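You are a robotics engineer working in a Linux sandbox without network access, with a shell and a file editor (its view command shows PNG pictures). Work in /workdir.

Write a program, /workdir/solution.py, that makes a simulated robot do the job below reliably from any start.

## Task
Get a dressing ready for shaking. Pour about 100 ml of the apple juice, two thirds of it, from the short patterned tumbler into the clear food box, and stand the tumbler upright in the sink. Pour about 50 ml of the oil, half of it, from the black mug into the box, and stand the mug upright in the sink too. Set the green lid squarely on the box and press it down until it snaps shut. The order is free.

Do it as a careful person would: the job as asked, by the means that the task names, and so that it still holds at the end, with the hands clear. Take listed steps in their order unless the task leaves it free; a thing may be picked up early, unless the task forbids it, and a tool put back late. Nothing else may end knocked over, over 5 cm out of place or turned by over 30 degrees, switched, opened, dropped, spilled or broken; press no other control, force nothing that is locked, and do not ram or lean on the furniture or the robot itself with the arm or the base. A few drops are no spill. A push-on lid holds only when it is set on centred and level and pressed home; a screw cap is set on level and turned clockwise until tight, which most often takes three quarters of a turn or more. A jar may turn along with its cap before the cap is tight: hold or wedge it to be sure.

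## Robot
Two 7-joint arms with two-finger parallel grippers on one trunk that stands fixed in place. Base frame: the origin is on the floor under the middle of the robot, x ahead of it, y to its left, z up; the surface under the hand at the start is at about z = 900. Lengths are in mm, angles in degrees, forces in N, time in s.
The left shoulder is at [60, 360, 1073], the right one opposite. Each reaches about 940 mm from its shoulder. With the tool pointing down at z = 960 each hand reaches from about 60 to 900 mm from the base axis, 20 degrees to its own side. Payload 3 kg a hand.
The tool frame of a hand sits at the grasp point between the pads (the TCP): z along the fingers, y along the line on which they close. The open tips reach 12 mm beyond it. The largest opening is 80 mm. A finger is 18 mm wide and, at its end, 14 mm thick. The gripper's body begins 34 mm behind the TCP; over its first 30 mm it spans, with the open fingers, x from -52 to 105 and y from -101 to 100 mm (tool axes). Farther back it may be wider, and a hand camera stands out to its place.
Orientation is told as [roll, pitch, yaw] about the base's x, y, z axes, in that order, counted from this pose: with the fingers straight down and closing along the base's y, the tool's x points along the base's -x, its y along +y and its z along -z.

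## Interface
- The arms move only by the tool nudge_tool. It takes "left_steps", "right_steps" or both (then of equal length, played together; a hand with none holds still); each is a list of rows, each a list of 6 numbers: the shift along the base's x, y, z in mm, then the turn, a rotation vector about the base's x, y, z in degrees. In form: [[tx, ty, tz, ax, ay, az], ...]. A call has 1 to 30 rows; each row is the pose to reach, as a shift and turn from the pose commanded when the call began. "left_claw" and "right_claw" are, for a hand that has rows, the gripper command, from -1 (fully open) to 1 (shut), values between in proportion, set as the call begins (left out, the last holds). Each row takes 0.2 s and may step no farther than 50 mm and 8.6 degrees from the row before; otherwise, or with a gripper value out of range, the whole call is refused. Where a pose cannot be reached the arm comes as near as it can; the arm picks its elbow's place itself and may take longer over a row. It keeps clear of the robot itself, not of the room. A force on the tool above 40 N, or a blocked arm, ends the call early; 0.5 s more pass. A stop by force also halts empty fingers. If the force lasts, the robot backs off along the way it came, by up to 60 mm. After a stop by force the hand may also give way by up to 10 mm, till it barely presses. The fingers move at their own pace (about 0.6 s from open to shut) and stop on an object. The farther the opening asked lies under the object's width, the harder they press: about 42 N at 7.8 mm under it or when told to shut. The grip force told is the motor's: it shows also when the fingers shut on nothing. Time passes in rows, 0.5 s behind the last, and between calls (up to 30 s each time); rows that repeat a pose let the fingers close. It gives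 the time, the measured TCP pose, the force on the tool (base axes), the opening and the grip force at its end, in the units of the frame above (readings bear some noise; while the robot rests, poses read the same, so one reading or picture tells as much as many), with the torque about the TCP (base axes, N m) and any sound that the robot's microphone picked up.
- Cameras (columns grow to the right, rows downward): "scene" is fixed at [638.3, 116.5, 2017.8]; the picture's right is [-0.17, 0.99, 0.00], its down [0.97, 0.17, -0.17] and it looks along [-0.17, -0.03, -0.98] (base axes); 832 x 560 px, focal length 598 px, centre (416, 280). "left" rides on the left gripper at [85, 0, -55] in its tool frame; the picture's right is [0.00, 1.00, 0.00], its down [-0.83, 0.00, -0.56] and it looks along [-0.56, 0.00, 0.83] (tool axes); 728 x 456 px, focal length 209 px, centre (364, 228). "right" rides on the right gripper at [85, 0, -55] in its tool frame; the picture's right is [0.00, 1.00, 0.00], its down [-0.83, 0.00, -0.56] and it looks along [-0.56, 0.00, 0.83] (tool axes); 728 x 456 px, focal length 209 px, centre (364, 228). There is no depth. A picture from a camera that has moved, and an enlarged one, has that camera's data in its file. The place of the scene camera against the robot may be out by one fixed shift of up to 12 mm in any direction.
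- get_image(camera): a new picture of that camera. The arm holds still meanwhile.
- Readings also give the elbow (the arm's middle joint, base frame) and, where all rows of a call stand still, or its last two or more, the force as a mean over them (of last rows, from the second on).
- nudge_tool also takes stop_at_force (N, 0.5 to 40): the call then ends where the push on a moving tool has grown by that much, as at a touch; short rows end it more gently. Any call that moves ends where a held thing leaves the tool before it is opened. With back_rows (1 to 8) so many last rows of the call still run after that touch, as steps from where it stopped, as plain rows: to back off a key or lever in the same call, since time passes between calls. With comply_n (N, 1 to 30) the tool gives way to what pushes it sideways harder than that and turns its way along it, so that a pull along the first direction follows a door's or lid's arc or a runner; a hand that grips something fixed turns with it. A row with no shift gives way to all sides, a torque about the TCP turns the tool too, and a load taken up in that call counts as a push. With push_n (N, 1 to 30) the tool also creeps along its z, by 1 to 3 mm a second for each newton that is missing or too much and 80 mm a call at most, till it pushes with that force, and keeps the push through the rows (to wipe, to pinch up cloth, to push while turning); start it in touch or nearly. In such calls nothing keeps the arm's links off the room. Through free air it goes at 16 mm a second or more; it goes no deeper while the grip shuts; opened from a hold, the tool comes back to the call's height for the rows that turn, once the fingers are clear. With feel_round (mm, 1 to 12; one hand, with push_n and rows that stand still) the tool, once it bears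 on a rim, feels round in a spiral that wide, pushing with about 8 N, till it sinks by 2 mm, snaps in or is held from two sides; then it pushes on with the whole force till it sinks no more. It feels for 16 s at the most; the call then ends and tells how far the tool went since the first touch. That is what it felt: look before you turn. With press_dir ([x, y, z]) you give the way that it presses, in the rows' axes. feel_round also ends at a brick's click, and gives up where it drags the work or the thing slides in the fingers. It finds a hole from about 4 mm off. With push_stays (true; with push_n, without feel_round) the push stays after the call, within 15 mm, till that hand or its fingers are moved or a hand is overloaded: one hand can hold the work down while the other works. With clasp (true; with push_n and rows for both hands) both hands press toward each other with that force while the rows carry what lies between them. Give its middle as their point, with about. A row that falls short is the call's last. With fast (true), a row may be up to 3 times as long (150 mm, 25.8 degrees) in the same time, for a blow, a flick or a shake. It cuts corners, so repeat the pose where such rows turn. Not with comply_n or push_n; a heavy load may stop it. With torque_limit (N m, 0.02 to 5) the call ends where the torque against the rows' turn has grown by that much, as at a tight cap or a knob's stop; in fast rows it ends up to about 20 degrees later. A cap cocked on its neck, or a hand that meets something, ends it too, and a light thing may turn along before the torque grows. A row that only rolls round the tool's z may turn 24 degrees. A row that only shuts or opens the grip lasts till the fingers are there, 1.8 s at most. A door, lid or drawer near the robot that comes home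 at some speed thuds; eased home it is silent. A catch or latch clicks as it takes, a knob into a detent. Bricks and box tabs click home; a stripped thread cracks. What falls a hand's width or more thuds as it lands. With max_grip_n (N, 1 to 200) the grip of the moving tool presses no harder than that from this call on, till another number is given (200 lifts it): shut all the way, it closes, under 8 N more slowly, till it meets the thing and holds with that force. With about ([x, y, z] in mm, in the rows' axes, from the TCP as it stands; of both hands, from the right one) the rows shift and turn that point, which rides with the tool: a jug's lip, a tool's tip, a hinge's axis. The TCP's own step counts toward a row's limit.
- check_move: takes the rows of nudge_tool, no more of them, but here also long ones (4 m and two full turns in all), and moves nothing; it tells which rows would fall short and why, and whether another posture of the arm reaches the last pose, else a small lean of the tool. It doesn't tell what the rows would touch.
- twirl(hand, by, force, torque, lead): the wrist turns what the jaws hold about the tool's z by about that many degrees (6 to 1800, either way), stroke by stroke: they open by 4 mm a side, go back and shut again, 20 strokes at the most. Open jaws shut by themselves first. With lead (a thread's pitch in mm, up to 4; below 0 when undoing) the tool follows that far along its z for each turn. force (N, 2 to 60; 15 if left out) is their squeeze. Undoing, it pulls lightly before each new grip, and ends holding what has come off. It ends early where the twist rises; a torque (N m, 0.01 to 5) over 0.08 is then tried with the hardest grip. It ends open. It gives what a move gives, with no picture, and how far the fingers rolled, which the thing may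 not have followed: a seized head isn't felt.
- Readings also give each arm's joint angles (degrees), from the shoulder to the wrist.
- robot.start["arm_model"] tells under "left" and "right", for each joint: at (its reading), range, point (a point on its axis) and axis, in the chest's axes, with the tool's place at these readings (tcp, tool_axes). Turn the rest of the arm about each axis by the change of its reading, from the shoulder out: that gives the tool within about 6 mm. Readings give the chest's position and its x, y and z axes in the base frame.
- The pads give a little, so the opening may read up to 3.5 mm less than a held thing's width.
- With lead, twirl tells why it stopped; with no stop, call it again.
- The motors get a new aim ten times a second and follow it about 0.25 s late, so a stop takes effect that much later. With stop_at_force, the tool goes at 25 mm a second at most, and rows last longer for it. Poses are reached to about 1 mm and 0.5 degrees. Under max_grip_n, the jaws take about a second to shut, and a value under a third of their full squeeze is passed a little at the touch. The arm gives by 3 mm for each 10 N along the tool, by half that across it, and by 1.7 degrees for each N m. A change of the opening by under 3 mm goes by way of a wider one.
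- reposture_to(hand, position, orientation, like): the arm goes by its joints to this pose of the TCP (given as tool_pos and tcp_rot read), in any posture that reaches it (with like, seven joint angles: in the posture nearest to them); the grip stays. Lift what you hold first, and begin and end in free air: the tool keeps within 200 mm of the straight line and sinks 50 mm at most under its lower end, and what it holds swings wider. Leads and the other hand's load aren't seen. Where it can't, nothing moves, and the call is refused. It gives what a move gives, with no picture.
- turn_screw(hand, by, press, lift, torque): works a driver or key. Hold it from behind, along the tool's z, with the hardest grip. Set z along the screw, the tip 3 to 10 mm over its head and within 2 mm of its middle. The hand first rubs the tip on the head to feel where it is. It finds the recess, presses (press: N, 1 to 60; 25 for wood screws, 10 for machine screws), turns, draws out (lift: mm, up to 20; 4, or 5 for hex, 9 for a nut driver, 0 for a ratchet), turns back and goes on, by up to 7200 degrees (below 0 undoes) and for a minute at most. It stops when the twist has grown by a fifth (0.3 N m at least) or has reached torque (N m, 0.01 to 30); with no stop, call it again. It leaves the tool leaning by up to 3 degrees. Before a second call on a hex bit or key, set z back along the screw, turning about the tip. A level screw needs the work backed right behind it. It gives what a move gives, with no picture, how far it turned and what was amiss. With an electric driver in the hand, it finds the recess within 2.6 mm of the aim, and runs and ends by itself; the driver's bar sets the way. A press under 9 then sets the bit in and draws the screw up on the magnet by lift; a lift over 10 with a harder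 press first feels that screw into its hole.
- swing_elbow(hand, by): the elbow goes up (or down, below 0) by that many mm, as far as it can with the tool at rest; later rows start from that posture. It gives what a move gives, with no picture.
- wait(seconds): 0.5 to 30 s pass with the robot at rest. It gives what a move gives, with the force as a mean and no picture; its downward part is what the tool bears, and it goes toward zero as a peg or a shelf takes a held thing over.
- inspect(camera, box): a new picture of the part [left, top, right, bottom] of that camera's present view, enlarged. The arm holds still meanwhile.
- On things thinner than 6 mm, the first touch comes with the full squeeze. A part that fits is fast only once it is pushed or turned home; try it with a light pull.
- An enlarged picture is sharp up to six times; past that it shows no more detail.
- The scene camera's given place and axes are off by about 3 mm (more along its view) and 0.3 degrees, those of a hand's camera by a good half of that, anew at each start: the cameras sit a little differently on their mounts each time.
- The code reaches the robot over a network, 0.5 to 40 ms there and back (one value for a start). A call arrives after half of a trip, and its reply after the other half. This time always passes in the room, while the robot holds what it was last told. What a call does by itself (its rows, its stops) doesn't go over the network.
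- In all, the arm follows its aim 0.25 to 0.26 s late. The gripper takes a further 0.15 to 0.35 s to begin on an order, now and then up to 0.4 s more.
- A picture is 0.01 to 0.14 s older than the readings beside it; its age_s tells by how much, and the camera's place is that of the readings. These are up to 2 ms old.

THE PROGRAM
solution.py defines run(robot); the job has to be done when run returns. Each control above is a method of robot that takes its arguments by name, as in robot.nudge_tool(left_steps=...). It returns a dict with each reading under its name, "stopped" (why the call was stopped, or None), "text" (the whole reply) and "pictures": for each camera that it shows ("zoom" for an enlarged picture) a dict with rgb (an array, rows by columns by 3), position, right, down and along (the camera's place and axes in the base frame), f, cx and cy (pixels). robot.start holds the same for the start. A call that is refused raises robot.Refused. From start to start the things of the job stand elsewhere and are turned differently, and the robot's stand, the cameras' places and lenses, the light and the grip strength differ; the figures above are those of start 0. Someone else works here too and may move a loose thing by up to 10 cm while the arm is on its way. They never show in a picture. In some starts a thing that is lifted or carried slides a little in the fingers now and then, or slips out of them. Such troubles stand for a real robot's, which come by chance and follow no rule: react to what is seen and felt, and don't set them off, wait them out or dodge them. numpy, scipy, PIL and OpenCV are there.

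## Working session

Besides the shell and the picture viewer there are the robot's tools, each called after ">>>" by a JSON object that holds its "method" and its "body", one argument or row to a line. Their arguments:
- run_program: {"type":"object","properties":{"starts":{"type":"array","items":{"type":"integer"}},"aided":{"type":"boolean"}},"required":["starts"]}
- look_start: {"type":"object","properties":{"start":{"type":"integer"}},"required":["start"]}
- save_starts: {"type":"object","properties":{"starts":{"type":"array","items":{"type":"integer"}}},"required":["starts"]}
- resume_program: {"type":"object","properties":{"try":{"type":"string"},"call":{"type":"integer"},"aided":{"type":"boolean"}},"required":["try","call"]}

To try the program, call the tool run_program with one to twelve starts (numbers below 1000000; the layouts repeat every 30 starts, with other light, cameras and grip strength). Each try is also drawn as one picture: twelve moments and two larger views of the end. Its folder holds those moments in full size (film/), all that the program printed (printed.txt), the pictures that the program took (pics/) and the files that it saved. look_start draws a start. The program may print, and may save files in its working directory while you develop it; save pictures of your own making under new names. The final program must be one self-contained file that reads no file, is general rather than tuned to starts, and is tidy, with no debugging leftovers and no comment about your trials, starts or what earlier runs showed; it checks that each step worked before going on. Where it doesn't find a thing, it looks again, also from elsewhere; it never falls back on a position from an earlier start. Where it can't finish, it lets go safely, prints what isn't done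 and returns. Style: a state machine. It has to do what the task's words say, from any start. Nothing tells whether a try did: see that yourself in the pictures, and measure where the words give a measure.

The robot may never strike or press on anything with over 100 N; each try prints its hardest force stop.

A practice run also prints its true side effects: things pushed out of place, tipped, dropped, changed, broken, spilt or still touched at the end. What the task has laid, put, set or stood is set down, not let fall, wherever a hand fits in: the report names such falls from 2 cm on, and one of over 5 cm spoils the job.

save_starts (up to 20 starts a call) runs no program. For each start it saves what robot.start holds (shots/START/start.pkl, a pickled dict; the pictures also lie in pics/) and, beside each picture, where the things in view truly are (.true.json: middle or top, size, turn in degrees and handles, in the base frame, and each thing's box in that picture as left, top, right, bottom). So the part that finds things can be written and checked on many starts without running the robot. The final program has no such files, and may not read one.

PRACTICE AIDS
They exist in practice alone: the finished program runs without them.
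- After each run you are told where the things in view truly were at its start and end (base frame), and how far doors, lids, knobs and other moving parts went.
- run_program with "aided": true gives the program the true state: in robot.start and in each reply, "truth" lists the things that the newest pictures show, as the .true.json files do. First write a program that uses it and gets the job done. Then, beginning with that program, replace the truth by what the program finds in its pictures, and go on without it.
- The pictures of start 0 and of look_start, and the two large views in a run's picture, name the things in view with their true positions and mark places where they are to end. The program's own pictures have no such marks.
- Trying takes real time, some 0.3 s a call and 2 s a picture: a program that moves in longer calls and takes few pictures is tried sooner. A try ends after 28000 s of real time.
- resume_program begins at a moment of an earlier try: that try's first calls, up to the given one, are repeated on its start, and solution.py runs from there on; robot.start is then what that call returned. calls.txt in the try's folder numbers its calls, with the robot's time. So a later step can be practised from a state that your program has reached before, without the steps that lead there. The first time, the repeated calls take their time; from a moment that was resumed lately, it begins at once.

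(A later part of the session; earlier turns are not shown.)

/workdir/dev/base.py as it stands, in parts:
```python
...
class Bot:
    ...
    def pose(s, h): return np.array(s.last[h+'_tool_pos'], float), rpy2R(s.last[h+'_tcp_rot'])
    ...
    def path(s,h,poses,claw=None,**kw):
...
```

```bash
mkdir -p /workdir/src; cd /workdir/src; cat > a_geom.py <<'EOF'
"""Pour juice and oil into the food box, stand both cups in the sink and snap the lid on.

The left hand pinches each cup by its rim and pours by weight; the right hand watches the
box and sets the lid. Lengths are in mm, angles in degrees, forces in N.
"""
from dataclasses import dataclass, field

import cv2
import numpy as np
from scipy.optimize import least_squares
from scipy.spatial.transform import Rotation

COUNTER = 900.0
SINK_FLOOR = COUNTER - 150.0
BOX_TOP = COUNTER + 61.0
LID_TOP = COUNTER + 21.0
GRAMS_PER_N = 1000 / 9.81
FINGERS_DOWN = np.diag([-1.0, 1.0, -1.0])
UP = np.array([0.0, 0.0, 1.0])


@dataclass(frozen=True)
class Cup:
    name: str
    radius: float  # at the rim
    height: float
    taper: float  # lean of the wall
    dose: float  # grams to pour
    tilt: float  # at which the dose has run out
    grams_per_degree: float
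    sink_side: int  # the half of the sink that it goes to


TUMBLER = Cup("tumbler", 41.0, 93.0, 5.0, 104.0, 68.0, 4.7, -1)
MUG = Cup("mug", 40.0, 82.0, 0.0, 46.0, 69.0, 4.0, 1)


class Trouble(Exception):
    """A step did not work."""


# ---------------------------------------------------------------------------------- geometry
# A pose is [x, y, z, yaw, lean x, lean y]: fingers down, leaned about a level axis, then yawed.

def wrap(angle, period=360.0):
    return (angle + period / 2) % period - period / 2


def heading(angle):
    return np.array([np.cos(np.radians(angle)), np.sin(np.radians(angle)), 0.0])


def bearing(vector):
    return np.degrees(np.arctan2(vector[1], vector[0]))


def turn(rotation_vector):
    return Rotation.from_rotvec(np.radians(rotation_vector)).as_matrix()


def turn_between(start, end):
    return np.degrees(Rotation.from_matrix(end @ np.swapaxes(start, -1, -2)).as_rotvec())


def axes_of(poses):
    poses = np.asarray(poses, float)
    flat = poses.reshape(-1, 6)
    lean = np.c_[flat[:, 4:], np.zeros(len(flat))]
    axes = turn(flat[:, 3:4] * UP) @ turn(lean) @ FINGERS_DOWN
    return axes.reshape(poses.shape[:-1] + (3, 3))


def pose_of(position, axes, near_yaw):
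    rotation = axes @ FINGERS_DOWN
    yaw = bearing((rotation[0, 0] + rotation[1, 1], rotation[1, 0] - rotation[0, 1]))
    lean = turn_between(np.eye(3), turn(-yaw * UP) @ rotation)
    return np.r_[position, near_yaw + wrap(yaw - near_yaw), lean[:2]]


def at_height(pose, z):
    return np.r_[pose[:2], z, pose[3:]]


def shifted(pose, shift):
    return np.r_[pose[:3] + shift, pose[3:]]


def ring(radius, z, count=12):
    return np.array([radius * heading(a) + z * UP for a in np.arange(count) * 360 / count])


@dataclass
class Place:
    """Where a thing stands: its middle and its turn (long side, or handle)."""
    xy: np.ndarray
    yaw: float = 0.0

    def point(self, along=0.0, across=0.0, z=0.0):
        return np.r_[self.xy, z] + along * heading(self.yaw) + across * heading(self.yaw + 90)

    def gap(self, points, half, corner):
        """Level distance of points from a rounded rectangle standing here; below 0 inside."""
        offset = points[..., :2] - self.xy
        a = np.abs(offset @ heading(self.yaw)[:2]) - half[0] + corner
        b = np.abs(offset @ heading(self.yaw + 90)[:2]) - half[1] + corner
        return np.hypot(np.maximum(a, 0), np.maximum(b, 0)) + np.minimum(np.maximum(a, b), 0) - corner


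EOF
cat > c_plan.py <<'EOF'
# ---------------------------------------------------------------------------------- planning

# What each kind of thing fills: (shift along, half length, half width, corner radius, height).
SOLIDS = {
    "tumbler": [(0, 42, 42, 42, 94)],
    "mug": [(0, 41, 41, 41, 83), (55, 20, 8, 5, 78)],
    "box": [(0, 81, 45, 22, 61)],
    "lid": [(0, 85, 49, 24, 27)],
    "bottle": [(0, 30, 30, 30, 135), (0, 23, 23, 23, 150), (0, 16, 16, 16, 208)],
    "glass": [(0, 43, 43, 43, 130)],
    "drainer": [(0, 170, 145, 20, 100)],
    "sink": [(185, 100, 200, 10, 380)],  # the tap hangs over its back
}

# Spheres [x, y, z, radius] that cover the gripper and wrist, in the tool frame.
HAND_SPHERES = np.array(
    [(0, y, z, 21) for y in np.linspace(-82, 82, 9) for z in (-54, -82)]
    + [(0, y, -105, 32) for y in (-60, -30, 0, 30, 60)]
    + [(0, y, z, 11) for y in (-20, 20) for z in (2, -22)]
    + [(-36, 0, -62, 20), (91, 8, -66, 20), (91, -8, -66, 20), (58, 0, -86, 15)]
    + [(0, 0, z, 46) for z in (-140, -175, -210, -245)], float)


class Room:
    """The things found so far, and how near a set of spheres comes to them."""

    def __init__(self):
        self.places = {}

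    def clearance(self, spheres, ignore=()):
        points, z = spheres[..., :3], spheres[..., 2]
        nearest = z - COUNTER
        if "sink" in self.places:
            inside = np.maximum(-self.places["sink"].gap(points, (165, 205), 50), 0)
            nearest = np.where(inside > 0, np.hypot(inside, np.maximum(nearest, 0)), nearest)
        for name, place in self.places.items():
            if name in ignore:
                continue
            sunk = "sink" in self.places and name != "sink" and self.in_sink(place)
            foot = SINK_FLOOR if sunk else COUNTER
            for along, length, width, corner, height in SOLIDS[name.split()[0]]:
                side = Place(place.point(along)[:2], place.yaw).gap(points, (length, width), corner)
                above = z - foot - height
                outside = np.hypot(np.maximum(side, 0), np.maximum(above, 0))
                nearest = np.minimum(nearest, outside + np.minimum(np.maximum(side, above), 0))
        return (nearest - spheres[..., 3]).min(-1)

    def in_sink(self, place):
        return self.places["sink"].gap(place.xy, (165, 205), 50) < 0


class Kinematics:
    """Predicts the postures that an arm takes along paths, for many paths at once."""

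    def __init__(self, model, chest):
        self.rest = np.radians(model["at"])
        self.limits = np.radians(model["range"])
        self.points = np.array(model["point"]) + chest
        self.axes = np.array(model["axis"]) / np.linalg.norm(model["axis"], axis=1)[:, None]
        self.tcp = np.array(model["tcp"]) + chest
        self.tool = np.array(model["tool_axes"]).T
        self.cross = np.array([np.cross(np.eye(3), axis) for axis in self.axes])

    def forward(self, joints):
        change = (joints - self.rest)[..., None, None]
        steps = np.eye(3) + np.sin(change) * self.cross + (1 - np.cos(change)) * (self.cross @ self.cross)
        rotation, shift = np.tile(np.eye(3), (len(joints), 1, 1)), 0.0
        points, axes = [], []
        for k in range(7):
            points.append(rotation @ self.points[k] + shift)
            axes.append(rotation @ self.axes[k])
            rotation = rotation @ steps[:, k]
            shift = points[k] - rotation @ self.points[k]
        return rotation @ self.tcp + shift, rotation @ self.tool, np.stack(points, 1), np.stack(axes, 1)

    def step(self, joints, position, tool_axes):
        """The least joint motion to a pose: new joints, their ease in degrees, forearm spheres."""
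        for _ in range(3):
            tcp, tool, points, axes = self.forward(joints)
            jacobian = np.concatenate([np.cross(axes, tcp[:, None] - points) / 1000, axes], 2)
            error = np.c_[(position - tcp) / 1000, np.radians(turn_between(tool, tool_axes))]
            square = jacobian.transpose(0, 2, 1) @ jacobian
            move = jacobian @ np.linalg.solve(square + 1e-4 * np.eye(6), error[..., None])
            joints = joints + np.clip(move[..., 0], -0.4, 0.4)
        to_limit = np.degrees(np.minimum(joints - self.limits[:, 0], self.limits[:, 1] - joints)).min(1)
        to_singular = 400 * np.sqrt(np.maximum(np.linalg.eigvalsh(square)[:, 0], 0)) - 8
        ease = np.minimum(to_limit, to_singular) - 1000 * np.linalg.norm(error, axis=1)
        wrist, side = points[:, 5], axes[:, 5]
        inward = -np.sign(self.points[0, 1]) * side
        centres = [wrist + (points[:, 3] - wrist) * part for part in (0, 0.3, 0.6, 1)]
        centres += [wrist + 65 * inward, wrist + 55 * inward - 100 * axes[:, 4] * np.sign(
            np.sum(axes[:, 4] * (wrist - points[:, 3]), 1))[:, None]]
        centres = np.stack(centres, 1)
        return joints, ease, np.concatenate([centres, np.full(centres.shape[:2] + (1,), 60.0)], 2)


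def rate_paths(arm, room, paths, load=None, ignore=(), joints=None, steps=8):
    """Clearance and ease of each leg of each path (a list of poses), and the joints at its end.

    load holds spheres in the tool frame for what the hand carries, one set for each path.
    """
    paths = np.asarray(paths, float)
    count = len(paths)
    body = np.tile(HAND_SPHERES, (count, 1, 1))
    if load is not None:
        body = np.concatenate([body, np.broadcast_to(load, (count,) + np.shape(load)[-2:])], 1)
    joints = np.broadcast_to(arm.joints if joints is None else joints, (count, 7))
    clearance, ease = np.full((2, count, paths.shape[1] - 1), np.inf)
    for leg in range(paths.shape[1] - 1):
        for part in np.arange(1, steps + 1) / steps:
            poses = paths[:, leg] + part * (paths[:, leg + 1] - paths[:, leg])
            axes = axes_of(poses)
            joints, easy, forearm = arm.kinematics.step(joints, poses[:, :3], axes)
            spheres = body.copy()
            spheres[..., :3] = body[..., :3] @ axes.transpose(0, 2, 1) + poses[:, None, :3]
            clear = room.clearance(np.concatenate([spheres, forearm], 1), ignore)
            clearance[:, leg] = np.minimum(clearance[:, leg], clear)
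            ease[:, leg] = np.minimum(ease[:, leg], easy)
    return clearance, ease, joints


def merit(clearance, ease, wanted=25.0):
    """About 0 for a roomy path that is easy to follow; below -3 where it touches or jams."""
    tight = np.maximum(1 - clearance / wanted, 0) ** 2
    hard = np.maximum(1 - ease / 25.0, 0) ** 2
    return -3 * (tight.max(-1) + hard.max(-1)) - 0.2 * (tight.mean(-1) + hard.mean(-1))


def routes(start, end, lift=0.0):
    """Ways from one pose to another: up, across (straight or bowed toward the robot) and down."""
    ways = []
    for z in (1060, 1110, 1160, 1215):
        first, last = at_height(start, max(z, start[2] + lift)), at_height(end, max(z, end[2]))
        for bow in (0, 110):
            middle = shifted((first + last) / 2, (-bow, 0, 0))
            ways.append([start, first, middle, last, end])
    return np.array(ways)


def length_of(paths):
    legs = np.diff(paths, axis=-2)
    return (np.linalg.norm(legs[..., :3], axis=-1) + 2 * np.linalg.norm(legs[..., 3:], axis=-1)).sum(-1)


@dataclass
class Hold:
    """A pinch on a cup's rim, told for the upright cup from the middle of the rim."""
    cup: Cup
    side: float  # bearing of the pinch
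    tcp: np.ndarray
    axes: np.ndarray
    handle: float

    @classmethod
    def pinch(cls, cup, place, side, sense, lean):
        out = heading(side)
        closing = sense * out
        axes = np.c_[np.cross(closing, -UP), closing, -UP]
        axes = turn(np.cross(UP, out) * cup.taper) @ axes @ turn([0, lean, 0])
        return cls(cup, side, out * (cup.radius - 2.5) - 13 * UP, axes, place.yaw)

    def spheres(self):
        cup = self.cup
        foot = cup.radius - cup.height * np.tan(np.radians(cup.taper))
        spheres = [np.c_[ring(foot - 6, 6 - cup.height), np.full(12, 6)],
                   np.c_[ring(cup.radius - 8, -8), np.full(12, 9)],
                   [(0, 0, -cup.height / 2, cup.radius - 2)]]
        if cup is MUG:
            spheres.append([np.r_[heading(self.handle) * 60 - z * UP, 15] for z in (22, 52)])
        spheres = np.vstack(spheres)
        spheres[:, :3] = (spheres[:, :3] - self.tcp) @ self.axes
        return spheres

    def standing(self, arm, xy, foot, spin=0.0):
        """The pose of the tool when the cup stands at xy."""
        rotation = turn(spin * UP)
        return arm.pose_for(np.r_[xy, foot + self.cup.height] + rotation @ self.tcp, rotation @ self.axes)


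@dataclass
class Pour:
    """Tipping a held cup along the box, so that all that runs down its wall lands in the box too."""
    hold: Hold
    box: Place
    toward: float  # bearing of the stream
    lip_aside: float  # of the lip from the point opposite the pinch

    READY, STEEPEST = 25.0, 78.0

    def poses(self, arm, tilts):
        cup, lip_side = self.hold.cup, self.hold.side + 180 + self.lip_aside
        poses = []
        for tilt in tilts:
            rotation = turn(np.cross(UP, heading(self.toward)) * tilt) @ turn((self.toward - lip_side) * UP)
            height = BOX_TOP + 20 + cup.height * np.cos(np.radians(min(tilt + cup.taper, 76)))
            lip = np.r_[self.box.xy, height] + 28 * heading(self.toward)
            position = lip + rotation @ (self.hold.tcp - cup.radius * heading(lip_side))
            axes = rotation @ self.hold.axes
            poses.append(pose_of(position, axes, poses[-1][3]) if poses else arm.pose_for(position, axes))
        return np.array(poses)


def pour_options(hold, box):
    options = []
    for toward in box.yaw + np.array([0, 180, -18, 18, 162, 198]):
        for aside in (-25, 25):
            if hold.cup is not MUG or abs(wrap(hold.side + 180 + aside - hold.handle)) >= 70:
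                options.append(Pour(hold, box, toward, aside))
    return options


def pour_cost(pour):
    return abs(wrap(pour.toward - pour.box.yaw, 180)) / 60


def plan_pinch(arm, room, cup):
    """The pinch that is clear of the neighbours and lets the arm pour afterwards."""
    place, box = room.places[cup.name], room.places["box"]
    if cup is MUG:
        sides, leans = place.yaw + np.array([-110, -90, -70, -55, 55, 70, 90, 110]), (0,)
    else:
        sides, leans = np.arange(0, 360, 7.5), (0, 8, 15)
    holds = [Hold.pinch(cup, place, side, sense, lean) for side in sides for sense in (-1, 1) for lean in leans]
    grips = np.array([hold.standing(arm, place.xy, COUNTER) for hold in holds])
    paths = [[at_height(arm.pose, 1180), at_height(grip, 1180), grip] for grip in grips]
    clearance, ease, joints = rate_paths(arm, room, paths, ignore=[cup.name], steps=12)
    scores = merit(clearance[:, 1:], ease[:, 1:], 18.0) - 0.002 * np.abs(grips[:, 5])
    best = np.argsort(-scores)[:16]
    cases = [(k, pour) for k in best for pour in pour_options(holds[k], box)]
    paths = []
    for k, pour in cases:
        tipping = pour.poses(arm, (Pour.READY, 50, Pour.STEEPEST))
        paths.append([grips[k], at_height(grips[k], 1120), at_height(tipping[0], 1120), *tipping])
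    index = [k for k, _ in cases]
    clearance, ease, _ = rate_paths(arm, room, paths, np.array([holds[k].spheres() for k in index]),
                                    [cup.name], joints[index])
    totals = 1.5 * scores[index] + merit(clearance[:, 2:], ease[:, 2:], 18.0)
    totals -= [pour_cost(pour) for _, pour in cases]
    choice = index[np.argmax(totals)]
    log("pinch", cup.name, holds[choice].side, grips[choice], scores[choice], scores.max(), totals.max())
    if scores[choice] < -3:
        raise Trouble(f"no room to take the {cup.name}")
    return holds[choice]


def plan_pour(arm, room, hold):
    """The best way to tip the held cup over the box, and the route there."""
    cases, paths = [], []
    for pour in pour_options(hold, room.places["box"]):
        tipping = pour.poses(arm, (Pour.READY, 50, Pour.STEEPEST))
        for route in routes(arm.pose, tipping[0]):
            cases.append(pour)
            paths.append([*route, *tipping[1:]])
    paths = np.array(paths)
    clearance, ease, _ = rate_paths(arm, room, paths, hold.spheres(), [hold.cup.name], steps=10)
    clearance[:, 3:] += 15  # the cup is meant to come near the box
    scores = merit(clearance, ease, 35.0) - length_of(paths) / 4000 - [pour_cost(pour) for pour in cases]
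    k = np.argmax(scores)
    log("pour", cases[k].toward, cases[k].lip_aside, scores[k], clearance[k], ease[k], paths[k, 2])
    if clearance[k].min() < 3 or ease[k].min() < 0:
        raise Trouble("no way to tip the cup over the box")
    return cases[k], paths[k, 1:5]


def plan_set_down(arm, room, hold):
    """A spot in the front of the sink, off the drain and with room for the hand, and the route there."""
    sink = room.places["sink"]
    spots, paths = [], []
    for along, across in ((-65, 85), (-75, 65), (-50, 105)):
        spot = sink.point(along, across * hold.cup.sink_side)[:2]
        for spin in range(0, 360, 20):
            end = hold.standing(arm, spot, SINK_FLOOR, spin)
            above = at_height(end, COUNTER + hold.cup.height + 40)
            for route in routes(arm.pose, above, lift=25):
                spots.append(Place(spot, hold.handle + spin))
                paths.append([*route, end])
    paths = np.array(paths)
    clearance, ease, _ = rate_paths(arm, room, paths, hold.spheres(), [hold.cup.name])
    clearance[:, 0] += 15
    scores = merit(clearance, ease, 35.0) - length_of(paths) / 4000
    k = np.argmax(scores)
    log("set", spots[k], scores[k], clearance[k], ease[k], paths[k, 2], paths[k, -1])
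    if clearance[k].min() < 3 or ease[k].min() < 0:
        raise Trouble("no way into the sink")
    return spots[k], paths[k, 1:]


# ------------------------------------------------------------------------------------ motion

class Arm:
    """One arm: keeps track of its commanded pose and moves it smoothly."""

    def __init__(self, robot, name):
        self.robot, self.name = robot, name
        self.kinematics = Kinematics(robot.start["arm_model"][name], np.array(robot.start["chest position"]))
        self.side = 1 if name == "left" else -1
        self.reply = robot.start
        self.pose = self.measured()

    def read(self, key):
        return np.array(self.reply[f"{self.name}_{key}"], float)

    @property
    def joints(self):
        return np.radians(self.read("joint angles"))

    @property
    def width(self):
        return float(self.read("grip_width"))

    def pose_for(self, position, axes):
        """The pose, with its yaw wound so that the last joint stays in its range."""
        return pose_of(position, axes, bearing(position - self.kinematics.points[0]) - 45 * self.side)

    def measured(self, near_yaw=None):
        axes = Rotation.from_euler("xyz", self.read("tcp_rot"), degrees=True).as_matrix() @ FINGERS_DOWN
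        if near_yaw is None:
            return self.pose_for(self.read("tool_pos"), axes)
        return pose_of(self.read("tool_pos"), axes, near_yaw)

    def play(self, poses, opening=None, **options):
        """Runs poses as rows. Returns why the robot stopped early, or None."""
        for first in range(0, len(poses), 30):
            chunk = np.array(poses[first:first + 30])
            rows = np.c_[chunk[:, :3] - self.pose[:3], turn_between(axes_of(self.pose), axes_of(chunk))]
            arguments = {f"{self.name}_steps": rows.tolist(), **options}
            if opening is not None:
                arguments[f"{self.name}_claw"] = 1 - opening / 40
            self.reply = self.robot.nudge_tool(**arguments)
            self.pose = chunk[-1]
            reached = self.measured(self.pose[3])
            astray = np.linalg.norm(reached[:3] - self.pose[:3]) > 6 or np.abs(reached - self.pose)[3:].max() > 3
            stopped = self.reply["stopped"]
            if not stopped and (astray or "out of reach" in self.reply["text"]):
                stopped = "fell short"
            note(self, stopped)
            if stopped:
                self.pose = reached
                return stopped
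        return None

    def rows_to(self, goals, speed, spin):
        """Rows through the goals, setting off and arriving gently. Speeds are per second."""
        keys = np.vstack([self.pose, goals])
        legs = np.diff(keys, axis=0)
        times = np.maximum(np.linalg.norm(legs[:, :3], axis=1) / speed,
                           (np.abs(legs[:, 3]) + np.linalg.norm(legs[:, 4:], axis=1)) / spin)
        clock = np.r_[0, np.cumsum(times + 1e-6)]
        count = int(np.ceil(clock[-1] / 0.2)) + 2
        pace = np.minimum(np.minimum(np.arange(1, count + 1), np.arange(count, 0, -1)) / 3, 1)
        moments = np.cumsum(pace) / pace.sum() * clock[-1]
        return np.stack([np.interp(moments, clock, column) for column in keys.T], 1)

    def move(self, goals, speed=230.0, spin=40.0, opening=None):
        rows = self.rows_to(goals, speed, spin)
        calls = int(np.ceil(len(rows) / 26))
        for stage in np.array_split(rows, calls):
            stopped = self.play(rows if calls == 1 else self.rows_to(stage, speed, spin), opening)
            if stopped:
                raise Trouble(f"the {self.name} hand stopped on its way: {stopped}")

    def feel(self, goal, force, step=5.0):
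        """Goes slowly toward the goal. Returns whether it touched something on the way."""
        stopped = self.play(self.rows_to([goal], step * 5, 10.0), stop_at_force=force)
        return stopped is not None

    def grip(self, opening):
        self.play([self.pose] * 5, opening)

    def weigh(self, seconds):
        """The grams that the hand bears."""
        self.reply = self.robot.wait(seconds=seconds)
        return -self.read("mean force")[2] * GRAMS_PER_N

    def travel(self, room, goal, load=None, ignore=(), opening=None, speed=230.0):
        """Moves to the goal by the roomiest route."""
        ways = routes(self.pose, goal)
        clearance, ease, _ = rate_paths(self, room, ways, load, ignore)
        best = np.argmax(merit(clearance[:, 1:-1], ease, 40.0) - length_of(ways) / 4000)
        self.move(ways[best, 1:], speed, opening=opening)


EOF
cat > dbg.py <<'EOF'
np.set_printoptions(precision=1, suppress=True, linewidth=200)
def log(*a):
    print(*[round(float(x),2) if isinstance(x,(float,np.floating)) else x for x in a])
def note(arm, stopped):
    ex=[l for l in arm.reply['text'].split('\n') if not l.startswith(('left_','right_','chest','time','stopped in')) and 'joints allow' not in l]
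    if ex or stopped: print('  NOTE t',arm.reply['time'],ex,stopped and stopped[:70],arm.read('tool_pos'))
EOF
cat > /workdir/dev/plan_test.py <<'EOF'
import pickle,json,sys,time,types
src=''.join(open(f'/workdir/src/{f}.py').read() for f in ('a_geom','c_plan','dbg'))
exec(src)
def places(s):
    t={}
    for c in ['scene','left','right']:
        for th in json.load(open(f'/workdir/shots/{s}/pics/000_{c}.true.json'))['things']: t[th['name']]=th
    if 'patterned tumbler' not in t or 'mug' not in t or 'food box' not in t: return None
    tu=np.array(t['patterned tumbler']['centre'][:2]); P={}
    P['tumbler']=Place(tu); P['bottle']=Place(tu+[-76,65]); P['glass 1']=Place(tu+[58,66]); P['glass 2']=Place(tu+[158,69]); P['drainer']=Place(tu+[46,-236],90); P['sink']=Place(tu+[-31,349]); P['lid']=Place(tu+[-262,-380],90)
    m=t['mug']; P['mug']=Place(np.array(m['centre'][:2])-17*heading(m['yaw'])[:2],m['yaw']); b=t['food box']; P['box']=Place(np.array(b['centre'][:2]),b['yaw'])
    return P
def sim(arm,room,keys):
    c,e,j=rate_paths(arm,room,[[arm.pose,*keys]],steps=16); arm.reply=dict(arm.reply); arm.reply['left_joint angles']=np.degrees(j[0]); arm.pose=np.array(keys[-1])
if __name__=='__main__':
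  for s in map(int,sys.argv[1:]):
    P=places(s)
    if P is None: print('skip',s); continue
    rob=types.SimpleNamespace(start=pickle.load(open(f'/workdir/shots/{s}/start.pkl','rb')))
    arm=Arm(rob,'left'); room=Room(); room.places=P; print('=====',s,P['box'],P['mug']); t0=time.time()
    try:
      for cup in (TUMBLER,MUG):
        h=plan_pinch(arm,room,cup); g=h.standing(arm,P[cup.name].xy,COUNTER)
        sim(arm,room,[at_height(arm.pose,1180),at_height(g,1180),g,at_height(g,1120)])
        p,route=plan_pour(arm,room,h); sim(arm,room,[*route,*p.poses(arm,(25,50,70))]); print('   q',np.degrees(arm.joints)); sim(arm,room,p.poses(arm,(25,50,70))[::-1])
        spot,route=plan_set_down(arm,room,h); sim(arm,room,[*route,at_height(route[-1],1100)]); P[cup.name]=spot; print('   q',np.degrees(arm.joints))
    except Trouble as e: print('TROUBLE',e)
    print('time',time.time()-t0)
EOF
cd /workdir; python dev/plan_test.py 0 1 2 3
```

```text
===== 0 Place(xy=array([ 477., -135.]), yaw=19.0) Place(xy=array([395.9, 407.8]), yaw=-174.0)
pinch tumbler 165.0 [ 714.8   69.   980.  -104.3    5.1   15. ] -1.35 -1.35 -2.02
pour 199.0 -25 -0.66 [21.4 47.1 73.  36.8 34.8 37.5] [26.7 29.2 45.6 46.4 55.6 51.5] [ 615.1  -17.8 1160.  -166.6   -6.6   20. ]
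   q [  30.9   10.7   31.1  121.4  -97.    62.9 -112. ]
set Place(xy=array([671., 303.]), yaw=300.0) -0.23 [40.  42.5 56.5 56.5 34.3] [51.2 30.6 31.7 46.5 43. ] [ 478.2  117.8 1083.4 -196.6   -6.6   20. ] [ 661.   340.2  830.  -164.3    5.1   15. ]
   q [  -3.7    0.4    5.5  118.5    0.4   45.3 -162.8]
pinch mug -284.0 [405.  444.2 969.  -14.    0.    0. ] -0.73 -0.73 -1.09
pour 199.0 25 -0.24 [151.  132.9  57.4  37.2  35.4  36. ] [28.1 28.1 36.5 42.3 45.8 53. ] [ 464.6  154.3 1115.   -55.    11.3    5.3]
   q [ 29.9  25.4  40.7 104.4 -88.6  85.4   8.1]
set Place(xy=array([646., 473.]), yaw=66.0) -0.25 [40.4 45.7 44.1 44.1 37. ] [43.2 25.4 35.5 58.5 61.7] [ 488.6  155.7 1079.9 -115.    11.3    5.3] [ 673.  447.  819. -134.    0.    0.]
   q [ -24.3   11.9   17.8   99.5   -3.8   69.2 -139.5]
time 4.062687158584595
===== 1 Place(xy=array([ 434., -132.]), yaw=-90.0) Place(xy=array([335. , 502.7]), yaw=179.0)
pinch tumbler 165.0 [ 614.8   69.   980.  -104.3    5.1   15. ] -1.35 -1.35 -2.02
pour 90.0 25 -0.43 [ 25.6  59.5 122.7  36.8  35.   37.6] [43.7 30.1 30.3 45.2 57.6 47.2] [ 516.3  -54.7 1215.   -65.6   -6.3    9.5]
   q [ 24.2   4.3  22.3 124.3  80.5  45.9 -44.4]
set Place(xy=array([571., 303.]), yaw=300.0) -0.34 [40.4 50.7 41.5 56.5 34.3] [54.5 45.1 35.  31.3 21.9] [ 379.4   81.  1110.   -95.6   -6.3    9.5] [ 561.   340.2  830.  -164.3    5.1   15. ]
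   q [  31.5  -19.   -27.9  137.1  -12.8   44.6 -152.8]
pinch mug 89.0 [ 335.7  540.2  969.  -181.     0.     0. ] -0.91 -0.91 -1.37
pour 90.0 25 -0.33 [155.  113.4  97.2  37.1  35.2  35.7] [24.1 28.6 43.9 49.2 42.1 42.1] [ 376.9  181.8 1160.  -103.   -11.3   -5.3]
   q [  5.1   2.5  43.7 128.9 107.1  39.5 -65.4]
set Place(xy=array([571., 513.]), yaw=399.0) -0.29 [41.5 58.2 38.8 38.8 38.8] [49.3 25.3 26.6 51.8 46.3] [ 396.4  153.7 1110.     7.   -11.3   -5.3] [594.6 483.9 819.   39.    0.    0. ]
   q [-19.4  -1.    6.3 115.4   0.1  65.6  25.9]
time 4.063075065612793
===== 2 Place(xy=array([582., -79.]), yaw=86.0) Place(xy=array([386.5, 348.9]), yaw=124.0)
pinch tumbler 165.0 [ 714.8  119.   980.  -104.3    5.1   15. ] -1.35 -1.35 -2.02
pour 266.0 -25 -0.55 [ 25.6  60.2 106.1  36.8  34.8  37.5] [25.1 25.7 31.3 39.7 39.9 19.3] [ 641.9   43.6 1215.  -133.1   -6.6   20. ]
   q [  52.    49.5    9.3   58.5  -64.8  119.6 -116.4]
set Place(xy=array([671., 353.]), yaw=300.0) -0.2 [40.  41.4 43.6 56.5 34.3] [50.3 35.6 35.7 38.3 28.1] [ 505.   179.2 1083.4 -163.1   -6.6   20. ] [ 661.   390.2  830.  -164.3    5.1   15. ]
   q [   9.9    0.4  -13.2  118.5    2.5   45.5 -169.1]
pinch mug 14.0 [422.9 358.  969.  104.    0.    0. ] -0.58 -0.58 -0.93
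pour 86.0 25 -0.37 [151.  126.3  47.2  30.6  30.9  35.9] [21.  24.  42.  51.3 52.9 53.3] [ 493.   117.8 1115.    37.5  -11.3   -5.3]
   q [ -8.1  19.7  43.7 112.8  79.5  46.5 -56.3]
set Place(xy=array([656., 543.]), yaw=424.0) -0.28 [33.4 39.2 46.  46.  35. ] [51.5 36.2 38.3 57.2 60.5] [ 512.6  196.8 1079.9    7.5  -11.3   -5.3] [682. 516. 819.  44.   0.   0.]
   q [-14.8  15.4   0.8  93.9  -0.2  70.7  30. ]
time 4.351993799209595
===== 3 Place(xy=array([ 427., -178.]), yaw=38.0) Place(xy=array([398.7, 439.5]), yaw=-150.0)
pinch tumbler 165.0 [ 714.8   19.   980.  -104.3    5.1   15. ] -2.29 -2.29 -3.43
pour 38.0 25 -0.85 [18.6 29.1 50.  36.8 35.  37.6] [22.6 24.  33.4 41.5 44.5 47.3] [ 547.7  -87.4 1115.   -91.6   -6.3    9.5]
   q [ 14.9  33.3  34.5  87.5  37.8  87.3 -45.6]
set Place(xy=array([671., 253.]), yaw=300.0) -0.26 [40.  40.8 55.8 56.5 34.3] [41.6 45.5 44.1 51.1 43.4] [ 410.8   48.3 1083.4 -121.6   -6.3    9.5] [ 661.   290.2  830.  -164.3    5.1   15. ]
   q [   6.8    0.9    0.   117.8   -1.5   45.5 -156.6]
pinch mug -40.0 [427.4 415.4 969.   50.    0.    0. ] -0.43 -0.43 -0.65
pour 38.0 -25 -0.25 [151.  132.8  57.2  37.   35.1  35.6] [30.4 28.7 40.2 44.7 47.1 48.5] [ 414.6   98.7 1115.    11.5  -11.3    5.3]
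   q [ 5.1 38.2 46.1 91.5 44.8 75.3  1.6]
set Place(xy=array([656., 443.]), yaw=-150.0) -0.29 [40.2 44.5 37.5 37.5 33. ] [45.3 49.7 53.8 59.5 62.7] [ 543.2  100.5 1079.9   11.5  -11.3    5.3] [684.7 418.9 819.   50.    0.    0. ]
   q [-11.   12.9   6.2  97.4  -1.5  69.7  45.6]
time 4.191343545913696
```

```bash
cd /workdir/src; sed -i 's/at_height(arm.pose, 1180), at_height(grip, 1180)/at_height(arm.pose, 1150), at_height(grip, 1150)/' c_plan.py; cat > x_aided1.py <<'EOF'
import pickle,time
NAMES={'patterned tumbler':'tumbler','mug':'mug','food box':'box','lid':'lid','sink bowl':'sink','beer bottle':'bottle','dish drainer':'drainer'}
class Job:
    def __init__(s,robot):
        s.robot=robot; s.left=Arm(robot,'left'); s.right=Arm(robot,'right'); s.room=Room(); s.T={}; s.take(robot.start); s.n=0
    def take(s,r,tag=''):
        for x in r['truth']:
            n=NAMES.get(x['name'])
            c=np.array(x.get('centre',x.get('top')),float)
            if x['name']=='tall glass':
                if not any(np.linalg.norm(p.xy-c[:2])<20 for k,p in s.room.places.items() if k.startswith('glass')): s.room.places[f'glass {len(s.room.places)}']=Place(c[:2])
            if n is None: continue
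            if n in s.T and (np.linalg.norm(c-s.T[n]['c'])>2 or abs(x['yaw']-s.T[n]['yaw'])>2): log('  moved',tag,r['time'],n,s.T[n]['c'],'->',c,x['yaw'],'tilt',x.get('tilt'))
            s.T[n]=dict(x,c=c)
            if n=='sink': s.room.places[n]=Place(c[:2]); continue
            if c[2]>1010 or (n in('tumbler','mug') and c[2]>950): continue
            s.room.places[n]=Place(c[:2]-(17*heading(x['yaw'])[:2] if n=='mug' else 0),x['yaw'])
    def pic(s,cam,tag,box=None):
        r=s.robot.get_image(camera=cam) if box is None else s.robot.inspect(camera=cam,box=box)
        p=r['pictures'][cam if box is None else 'zoom']; s.n+=1
        pickle.dump(dict(p,truth=r['truth'],reply={k:v for k,v in r.items() if k.startswith(('left','right','time'))}),open(f'{s.n:02d}_{tag}.pkl','wb')); s.take(r,tag)
    def cup(s,cup):
        L=s.left; room=s.room
        for attempt in range(3):
            hold=plan_pinch(L,room,cup); xy=room.places[cup.name].xy.copy(); g=hold.standing(L,xy,COUNTER)
            L.move([at_height(L.pose,1150),at_height(g,1150)],opening=24); s.pic('left',cup.name+'_hover')
            if np.linalg.norm(room.places[cup.name].xy-xy)>2: continue
            L.move([at_height(g,g[2]+50)],speed=120); s.pic('left',cup.name+'_near')
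            if np.linalg.norm(room.places[cup.name].xy-xy)>2: continue
            break
        log('touch',L.feel(g,6)); L.grip(0); log('width',L.width)
        L.move([at_height(g,g[2]+25)],speed=80); s.pic('left',cup.name+'_up')
        del room.places[cup.name]
        full=L.weigh(20); log('full',full,L.width,L.read('torque'))
        L.move([at_height(g,1120)],speed=120)
        for attempt in range(3):
            box=room.places['box']
            pour,route=plan_pour(L,room,hold); L.move(route,speed=150,spin=30); s.pic('right',cup.name+'_ready',[182,70,546,298]); s.pic('left',cup.name+'_ready')
            if np.linalg.norm(room.places['box'].xy-box.xy)<3: break
        log('ready',L.weigh(10),L.width,L.read('joint angles'),s.T[cup.name]['tilt'])
        for tilt in (cup.tilt-4,cup.tilt):
            t0=time.time()
            up=pour.poses(L,np.r_[np.arange(30,tilt-14,6),np.arange(tilt-14,tilt+.1,3.5)])
            up[:,3]=L.pose[3]+wrap(up[:,3]-L.pose[3])
            L.play(list(up)+[up[-1]]*8); s.pic('right',cup.name+'_pour',[182,70,546,298]); log('true tilt',tilt,s.T[cup.name]['tilt'])
            dn=pour.poses(L,np.linspace(tilt,25,8)[1:]); dn[:,3]=L.pose[3]+wrap(dn[:,3]-L.pose[3])
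            L.play(dn); L.weigh(1)
            log('poured',full-L.weigh(10),L.width,'t',L.reply['time'])
        spot,route=plan_set_down(L,room,hold)
        L.move([*route[:-1],shifted(route[-1],20*UP)],speed=150,spin=35); s.pic('left',cup.name+'_low')
        log('floor',L.feel(shifted(route[-1],-15*UP),3,step=3),L.pose,route[-1]); L.grip(24)
        L.move([shifted(L.pose,40*UP)],speed=80); L.move([at_height(L.pose,1060)]); s.pic('left',cup.name+'_left')
    def lid(s):
        R=s.right; room=s.room
        s.left.travel(room,np.array([450,400,1200,0,0,0.]))
        for attempt in range(3):
            lid=room.places['lid']; yaw=wrap(lid.yaw-90,180)+90
            axes=turn([2.7,0,0])@turn([0,-4,0])@turn(yaw*UP)@FINGERS_DOWN
            g=R.pose_for(np.r_[lid.xy,925]+42*heading(yaw+90),axes)
            R.travel(room,at_height(g,1060),opening=22); s.pic('right','lid_hover')
            if np.linalg.norm(room.places['lid'].xy-lid.xy)>2: continue
            R.move([at_height(g,960)]); s.pic('right','lid_near')
            if np.linalg.norm(room.places['lid'].xy-lid.xy)>2: continue
            break
        log('lid touch',R.feel(at_height(g,915),2,step=2),R.pose); R.move([shifted(R.pose,-2.5*UP)]); R.grip(0); log('lid width',R.width,R.read('wrist_force'))
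        R.move([at_height(R.pose,1040)],speed=100); s.pic('right','lid_up'); log('lid',s.T['lid'],R.width)
        rel=s.T['lid']['c']-R.pose[:3]
        for attempt in range(3):
            box=room.places['box']; spin=wrap(box.yaw-s.T['lid']['yaw'],180) if attempt==0 else spin+wrap(box.yaw-oldyaw,180); oldyaw=box.yaw
            Q=turn(spin*UP)@turn([-2.7,0,0])
            e=R.pose_for(np.r_[box.xy,961]-Q@rel,Q@axes)
            R.move([at_height(e,1040)],speed=120); s.pic('right','lid_over')
            if np.linalg.norm(room.places['box'].xy-box.xy)>2: continue
            R.move([shifted(e,15*UP)],speed=80); s.pic('right','lid_low')
            if np.linalg.norm(room.places['box'].xy-box.xy)>2: continue
            break
        log('seat',R.feel(shifted(e,-8*UP),2,step=2),R.pose,e); R.grip(24); R.move([shifted(R.pose,90*UP)],speed=100); s.pic('right','lid_set')
        p=R.pose_for(np.r_[box.xy,990],turn(e[3]*UP)@FINGERS_DOWN)
        R.move([shifted(p,50*UP),p],opening=0)
        log('press',R.feel(at_height(p,965),14,step=1.5),R.pose,R.read('wrist_force')); R.move([at_height(R.pose,1120)]); s.pic('right','lid_done')
def run(robot):
    j=Job(robot); j.pic('scene','scene')
    j.right.move([np.array([440,-280,1240,0,0,15.])]); j.pic('right','R1')
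    j.left.move([np.array([570,90,1240,0,0,0.])]); j.pic('left','L2')
    j.right.move([np.array([400,-540,1180,80,0,-35.])]); j.pic('right','watch')
    for step in (lambda:j.cup(TUMBLER),lambda:j.cup(MUG),j.lid):
        try: step()
        except Trouble as e: print('TROUBLE',e); return
EOF
cat a_geom.py c_plan.py dbg.py x_aided1.py > ../solution.py
```

```text
(no output)
```

>>> {"method": "run_program", "body": {
  "starts": [0,1,2,3],
  "aided": true
}}

```text
start 0: the program crashed; ended at 22 s after 15 calls; force stops 0; side effects: cut glass is still touched; picture: runs/013_start0/film.png
truly, at the start (base frame, mm): patterned tumbler middle [752.0, 59.0, 946.0], turned -78.0 degrees; food box middle [477.0, -135.0, 930.0], turned 19.0 degrees; sink bowl top [721.0, 408.0, 750.0], turned -90.0 degrees; mug middle [379.0, 406.0, 941.0], turned -174.0 degrees; beer bottle middle [676.0, 124.0, 1004.0], turned -90.0 degrees; table fork middle [549.0, 162.0, 907.0], turned -17.0 degrees; lid middle [490.0, -321.0, 913.0], turned -90.0 degrees; dish drainer middle [798.0, -177.0, 950.0], turned -90.0 degrees; mixer tap spout middle [929.0, 528.0, 1170.0], turned to 24.0 degrees (shut 0.0, open 60.0); dish brush middle [589.0, 75.0, 922.0], turned -24.0 degrees; tall glass middle [810.0, 125.0, 964.0], turned -82.0 degrees; sink plug middle [465.0, 630.0, 913.0], turned -90.0 degrees
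truly, at the end (base frame, mm): patterned tumbler middle [753.0, 60.0, 972.0], turned -77.0 degrees; food box middle [477.0, -135.0, 930.0], turned 19.0 degrees; sink bowl top [721.0, 408.0, 750.0], turned -90.0 degrees; mug middle [379.0, 406.0, 941.0], turned -174.0 degrees; beer bottle middle [676.0, 124.0, 1004.0], turned -90.0 degrees; dish brush middle [590.0, 78.0, 922.0], turned -24.0 degrees; tall glass middle [810.0, 125.0, 964.0], turned -82.0 degrees; table fork middle [549.0, 162.0, 907.0], turned -17.0 degrees; tall glass middle [910.0, 128.0, 964.0], turned -65.0 degrees; pressure sprayer bottle middle [991.0, 39.0, 993.0], turned -90.0 degrees; dish drainer middle [798.0, -177.0, 950.0], turned -90.0 degrees; soap dispenser middle [972.0, 180.0, 965.0], turned -86.0 degrees; onion scrap middle [710.0, 245.0, 751.0], turned -90.0 degrees; potato scrap middle [809.0, 269.0, 752.0], turned -90.0 degrees; lid middle [490.0, -321.0, 913.0], turned -90.0 degrees; relief valve middle [728.0, -563.0, 960.0], slid to -0.0 (shut 0.0, open 8.0)
truly, parts that move: mixer tap spout turns from 0 (shut) to 60 (open) degrees: 24 at the start, 24 to 24 on the way, 24 at the end; soap pump slides from 0 (shut) to 11 (open) mm: -0 at the start, -0 to -0 on the way, -0 at the end; relief valve slides from 0 (shut) to 8 (open) mm: -0 at the start, -0 to -0 on the way, -0 at the end; sprayer plunger slides from 0 (shut) to 85 (open) mm: 0 at the start, 0 to 0 on the way, 0 at the end
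pinch tumbler 165.0 [ 714.8   69.   980.  -104.3    5.1   15. ] -1.35 -1.35 -2.02
touch False
width 5.8
Traceback (most recent call last):
  File "solution.py", line 583, in run
    try: step()
         ~~~~^^
  File "solution.py", line 582, in <lambda>
    for step in (lambda:j.cup(TUMBLER),lambda:j.cup(MUG),j.lid):
                        ~~~~~^^^^^^^^^
  File "solution.py", line 528, in cup
    L.move([at_height(g,g[2]+25)],speed=80); s.pic('left',cup.name+'_up')
                                             ~~~~~^^^^^^^^^^^^^^^^^^^^^^^
  File "solution.py", line 517, in pic
    pickle.dump(dict(p,truth=r['truth'],reply={k:v for k,v in r.items() if k.startswith(('left','right','time'))}),open(f'{s.n:02d}_{tag}.pkl','wb')); s.take(r,tag)
                                                                                                                                                       ~~~~~~^^^^^^^
  File "solution.py", line 509, in take
    if n in s.T and (np.linalg.norm(c-s.T[n]['c'])>2 or abs(x['yaw']-s.T[n]['yaw'])>2): log('  moved',tag,r['time'],n,s.T[n]['c'],'->',c,x['yaw'],'tilt',x.get('tilt'))
                                                                                                          ~^^^^^^^^
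KeyError: 'time'

start 1: the program crashed; ended at 22 s after 15 calls; force stops 0; side effects: cut glass is still touched; picture: runs/013_start1/film.png
truly, at the start (base frame, mm): patterned tumbler middle [652.0, 59.0, 946.0], turned -78.0 degrees; food box middle [434.0, -132.0, 930.0], turned -90.0 degrees; sink bowl top [621.0, 408.0, 750.0], turned -90.0 degrees; mug middle [318.0, 503.0, 941.0], turned 179.0 degrees; dish drainer middle [698.0, -177.0, 950.0], turned -90.0 degrees; beer bottle middle [576.0, 124.0, 1004.0], turned -90.0 degrees; dish brush middle [489.0, 75.0, 922.0], turned -24.0 degrees; table fork middle [449.0, 162.0, 907.0], turned -17.0 degrees; tall glass middle [710.0, 125.0, 964.0], turned -82.0 degrees; pressure sprayer bottle middle [891.0, 39.0, 993.0], turned -90.0 degrees; lid middle [390.0, -321.0, 913.0], turned -90.0 degrees; tall glass middle [810.0, 128.0, 964.0], turned -65.0 degrees; soap pump middle [868.0, 177.0, 1056.0], slid to -0.0 (shut 0.0, open 11.0); mixer tap spout middle [829.0, 528.0, 1170.0], turned to 24.0 degrees (shut 0.0, open 60.0); pump collar middle [872.0, 181.0, 973.0], turned -86.0 degrees
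truly, at the end (base frame, mm): patterned tumbler middle [652.0, 59.0, 973.0], turned -78.0 degrees; food box middle [434.0, -132.0, 930.0], turned -90.0 degrees; sink bowl top [621.0, 408.0, 750.0], turned -90.0 degrees; mug middle [318.0, 503.0, 941.0], turned 179.0 degrees; tall glass middle [710.0, 125.0, 964.0], turned -82.0 degrees; beer bottle middle [576.0, 124.0, 1004.0], turned -90.0 degrees; tall glass middle [810.0, 128.0, 964.0], turned -65.0 degrees; dish brush middle [489.0, 76.0, 922.0], turned -24.0 degrees; pressure sprayer bottle middle [891.0, 39.0, 993.0], turned -90.0 degrees; pump collar middle [872.0, 181.0, 973.0], turned -86.0 degrees; soap pump middle [868.0, 177.0, 1056.0], slid to -0.0 (shut 0.0, open 11.0); soap dispenser middle [872.0, 181.0, 965.0], turned -86.0 degrees; dish drainer middle [698.0, -177.0, 950.0], turned -90.0 degrees; table fork middle [449.0, 162.0, 907.0], turned -17.0 degrees; relief valve middle [628.0, -563.0, 960.0], slid to -0.0 (shut 0.0, open 8.0); sprayer plunger middle [615.0, -579.0, 928.0], slid to 0.0 (shut 0.0, open 85.0)
truly, parts that move: soap pump slides from 0 (shut) to 11 (open) mm: -0 at the start, -0 to -0 on the way, -0 at the end; mixer tap spout turns from 0 (shut) to 60 (open) degrees: 24 at the start, 24 to 24 on the way, 24 at the end; relief valve slides from 0 (shut) to 8 (open) mm: -0 at the start, -0 to -0 on the way, -0 at the end; sprayer plunger slides from 0 (shut) to 85 (open) mm: 0 at the start, 0 to 0 on the way, 0 at the end; thumb lever turns from 0 (shut) to 14 (open) degrees: -0 at the start, -0 to -0 on the way, -0 at the end
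pinch tumbler 345.0 [ 689.2   49.   980.  -105.7   -5.1   15. ] -0.83 -0.83 -1.56
touch False
width 5.5
Traceback (most recent call last):
  File "solution.py", line 583, in run
    try: step()
         ~~~~^^
  File "solution.py", line 582, in <lambda>
    for step in (lambda:j.cup(TUMBLER),lambda:j.cup(MUG),j.lid):
                        ~~~~~^^^^^^^^^
  File "solution.py", line 528, in cup
    L.move([at_height(g,g[2]+25)],speed=80); s.pic('left',cup.name+'_up')
                                             ~~~~~^^^^^^^^^^^^^^^^^^^^^^^
  File "solution.py", line 517, in pic
    pickle.dump(dict(p,truth=r['truth'],reply={k:v for k,v in r.items() if k.startswith(('left','right','time'))}),open(f'{s.n:02d}_{tag}.pkl','wb')); s.take(r,tag)
                                                                                                                                                       ~~~~~~^^^^^^^
  File "solution.py", line 509, in take
    if n in s.T and (np.linalg.norm(c-s.T[n]['c'])>2 or abs(x['yaw']-s.T[n]['yaw'])>2): log('  moved',tag,r['time'],n,s.T[n]['c'],'->',c,x['yaw'],'tilt',x.get('tilt'))
                                                                                                          ~^^^^^^^^
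KeyError: 'time'

start 2: the program crashed; ended at 22 s after 15 calls; force stops 0; side effects: cut glass is still touched; picture: runs/013_start2/film.png
truly, at the start (base frame, mm): patterned tumbler middle [752.0, 109.0, 946.0], turned -78.0 degrees; food box middle [582.0, -79.0, 930.0], turned 86.0 degrees; sink bowl top [721.0, 458.0, 750.0], turned -90.0 degrees; mug middle [377.0, 363.0, 941.0], turned 124.0 degrees; table fork middle [549.0, 212.0, 907.0], turned -17.0 degrees; beer bottle middle [676.0, 174.0, 1004.0], turned -90.0 degrees; lid middle [490.0, -271.0, 913.0], turned -90.0 degrees; dish brush middle [589.0, 125.0, 922.0], turned -24.0 degrees; dish drainer middle [798.0, -127.0, 950.0], turned -90.0 degrees; sink plug middle [465.0, 680.0, 913.0], turned -90.0 degrees; tall glass middle [810.0, 175.0, 964.0], turned -82.0 degrees
truly, at the end (base frame, mm): patterned tumbler middle [752.0, 109.0, 970.0], turned -78.0 degrees; food box middle [582.0, -79.0, 930.0], turned 86.0 degrees; sink bowl top [721.0, 458.0, 750.0], turned -90.0 degrees; mug middle [377.0, 363.0, 941.0], turned 124.0 degrees; beer bottle middle [676.0, 174.0, 1004.0], turned -90.0 degrees; dish brush middle [589.0, 127.0, 922.0], turned -24.0 degrees; tall glass middle [810.0, 175.0, 964.0], turned -82.0 degrees; table fork middle [549.0, 212.0, 907.0], turned -17.0 degrees; tall glass middle [910.0, 178.0, 964.0], turned -65.0 degrees; pressure sprayer bottle middle [991.0, 89.0, 993.0], turned -90.0 degrees; soap pump middle [968.0, 227.0, 1056.0], slid to -0.0 (shut 0.0, open 11.0); pump collar middle [972.0, 230.0, 973.0], turned -86.0 degrees; dish drainer middle [798.0, -127.0, 950.0], turned -90.0 degrees; soap dispenser middle [972.0, 230.0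, 965.0], turned -86.0 degrees; onion scrap middle [710.0, 295.0, 751.0], turned -90.0 degrees; potato scrap middle [809.0, 319.0, 752.0], turned -90.0 degrees
truly, parts that move: relief valve slides from 0 (shut) to 8 (open) mm: -0 at the start, -0 to -0 on the way, -0 at the end; sprayer plunger slides from 0 (shut) to 85 (open) mm: 0 at the start, 0 to 0 on the way, 0 at the end; soap pump slides from 0 (shut) to 11 (open) mm: -0 at the start, -0 to -0 on the way, -0 at the end
pinch tumbler 165.0 [ 714.8  119.   980.  -104.3    5.1   15. ] -1.35 -1.35 -2.02
touch False
width 6.0
Traceback (most recent call last):
  File "solution.py", line 583, in run
    try: step()
         ~~~~^^
  File "solution.py", line 582, in <lambda>
    for step in (lambda:j.cup(TUMBLER),lambda:j.cup(MUG),j.lid):
                        ~~~~~^^^^^^^^^
  File "solution.py", line 528, in cup
    L.move([at_height(g,g[2]+25)],speed=80); s.pic('left',cup.name+'_up')
                                             ~~~~~^^^^^^^^^^^^^^^^^^^^^^^
  File "solution.py", line 517, in pic
    pickle.dump(dict(p,truth=r['truth'],reply={k:v for k,v in r.items() if k.startswith(('left','right','time'))}),open(f'{s.n:02d}_{tag}.pkl','wb')); s.take(r,tag)
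                                                                                                                                                       ~~~~~~^^^^^^^
  File "solution.py", line 509, in take
    if n in s.T and (np.linalg.norm(c-s.T[n]['c'])>2 or abs(x['yaw']-s.T[n]['yaw'])>2): log('  moved',tag,r['time'],n,s.T[n]['c'],'->',c,x['yaw'],'tilt',x.get('tilt'))
                                                                                                          ~^^^^^^^^
KeyError: 'time'

start 3: the program crashed; ended at 22 s after 15 calls; force stops 0; side effects: cut glass is still touched; picture: runs/013_start3/film.png
truly, at the start (base frame, mm): patterned tumbler middle [752.0, 9.0, 946.0], turned -78.0 degrees; food box middle [427.0, -178.0, 930.0], turned 38.0 degrees; sink bowl top [721.0, 358.0, 750.0], turned -90.0 degrees; mug middle [384.0, 431.0, 941.0], turned -150.0 degrees; lid middle [490.0, -371.0, 913.0], turned -90.0 degrees; beer bottle middle [676.0, 74.0, 1004.0], turned -90.0 degrees; dish brush middle [589.0, 25.0, 922.0], turned -24.0 degrees; mixer tap spout middle [929.0, 478.0, 1170.0], turned to 24.0 degrees (shut 0.0, open 60.0); table fork middle [549.0, 112.0, 907.0], turned -17.0 degrees; dish drainer middle [798.0, -227.0, 950.0], turned -90.0 degrees; tall glass middle [810.0, 75.0, 964.0], turned -82.0 degrees; soap pump middle [968.0, 127.0, 1056.0], slid to -0.0 (shut 0.0, open 11.0)
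truly, at the end (base frame, mm): patterned tumbler middle [752.0, 9.0, 972.0], turned -79.0 degrees; food box middle [427.0, -178.0, 930.0], turned 38.0 degrees; sink bowl top [721.0, 358.0, 750.0], turned -90.0 degrees; mug middle [384.0, 431.0, 941.0], turned -150.0 degrees; beer bottle middle [676.0, 74.0, 1004.0], turned -90.0 degrees; dish brush middle [589.0, 26.0, 922.0], turned -24.0 degrees; tall glass middle [810.0, 75.0, 964.0], turned -82.0 degrees; table fork middle [549.0, 112.0, 907.0], turned -17.0 degrees; tall glass middle [910.0, 78.0, 964.0], turned -65.0 degrees; pressure sprayer bottle middle [991.0, -11.0, 993.0], turned -90.0 degrees; soap pump middle [968.0, 127.0, 1056.0], slid to -0.0 (shut 0.0, open 11.0); pump collar middle [972.0, 130.0, 973.0], turned -86.0 degrees; dish drainer middle [798.0, -227.0, 950.0], turned -90.0 degrees; soap dispenser middle [972.0, 130.0, 965.0], turned -86.0 degrees; onion scrap middle [710.0, 195.0, 751.0], turned -90.0 degrees; lid middle [490.0, -371.0, 913.0], turned -90.0 degrees
truly, parts that move: mixer tap spout turns from 0 (shut) to 60 (open) degrees: 24 at the start, 24 to 24 on the way, 24 at the end; soap pump slides from 0 (shut) to 11 (open) mm: -0 at the start, -0 to -0 on the way, -0 at the end; relief valve slides from 0 (shut) to 8 (open) mm: -0 at the start, -0 to -0 on the way, -0 at the end; sprayer plunger slides from 0 (shut) to 85 (open) mm: 0 at the start, 0 to 0 on the way, 0 at the end
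pinch tumbler 165.0 [ 714.8   19.   980.  -104.3    5.1   15. ] -1.53 -1.53 -2.29
touch False
width 5.7
Traceback (most recent call last):
  File "solution.py", line 583, in run
    try: step()
         ~~~~^^
  File "solution.py", line 582, in <lambda>
    for step in (lambda:j.cup(TUMBLER),lambda:j.cup(MUG),j.lid):
                        ~~~~~^^^^^^^^^
  File "solution.py", line 528, in cup
    L.move([at_height(g,g[2]+25)],speed=80); s.pic('left',cup.name+'_up')
                                             ~~~~~^^^^^^^^^^^^^^^^^^^^^^^
  File "solution.py", line 517, in pic
    pickle.dump(dict(p,truth=r['truth'],reply={k:v for k,v in r.items() if k.startswith(('left','right','time'))}),open(f'{s.n:02d}_{tag}.pkl','wb')); s.take(r,tag)
                                                                                                                                                       ~~~~~~^^^^^^^
  File "solution.py", line 509, in take
    if n in s.T and (np.linalg.norm(c-s.T[n]['c'])>2 or abs(x['yaw']-s.T[n]['yaw'])>2): log('  moved',tag,r['time'],n,s.T[n]['c'],'->',c,x['yaw'],'tilt',x.get('tilt'))
                                                                                                          ~^^^^^^^^
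KeyError: 'time'
```

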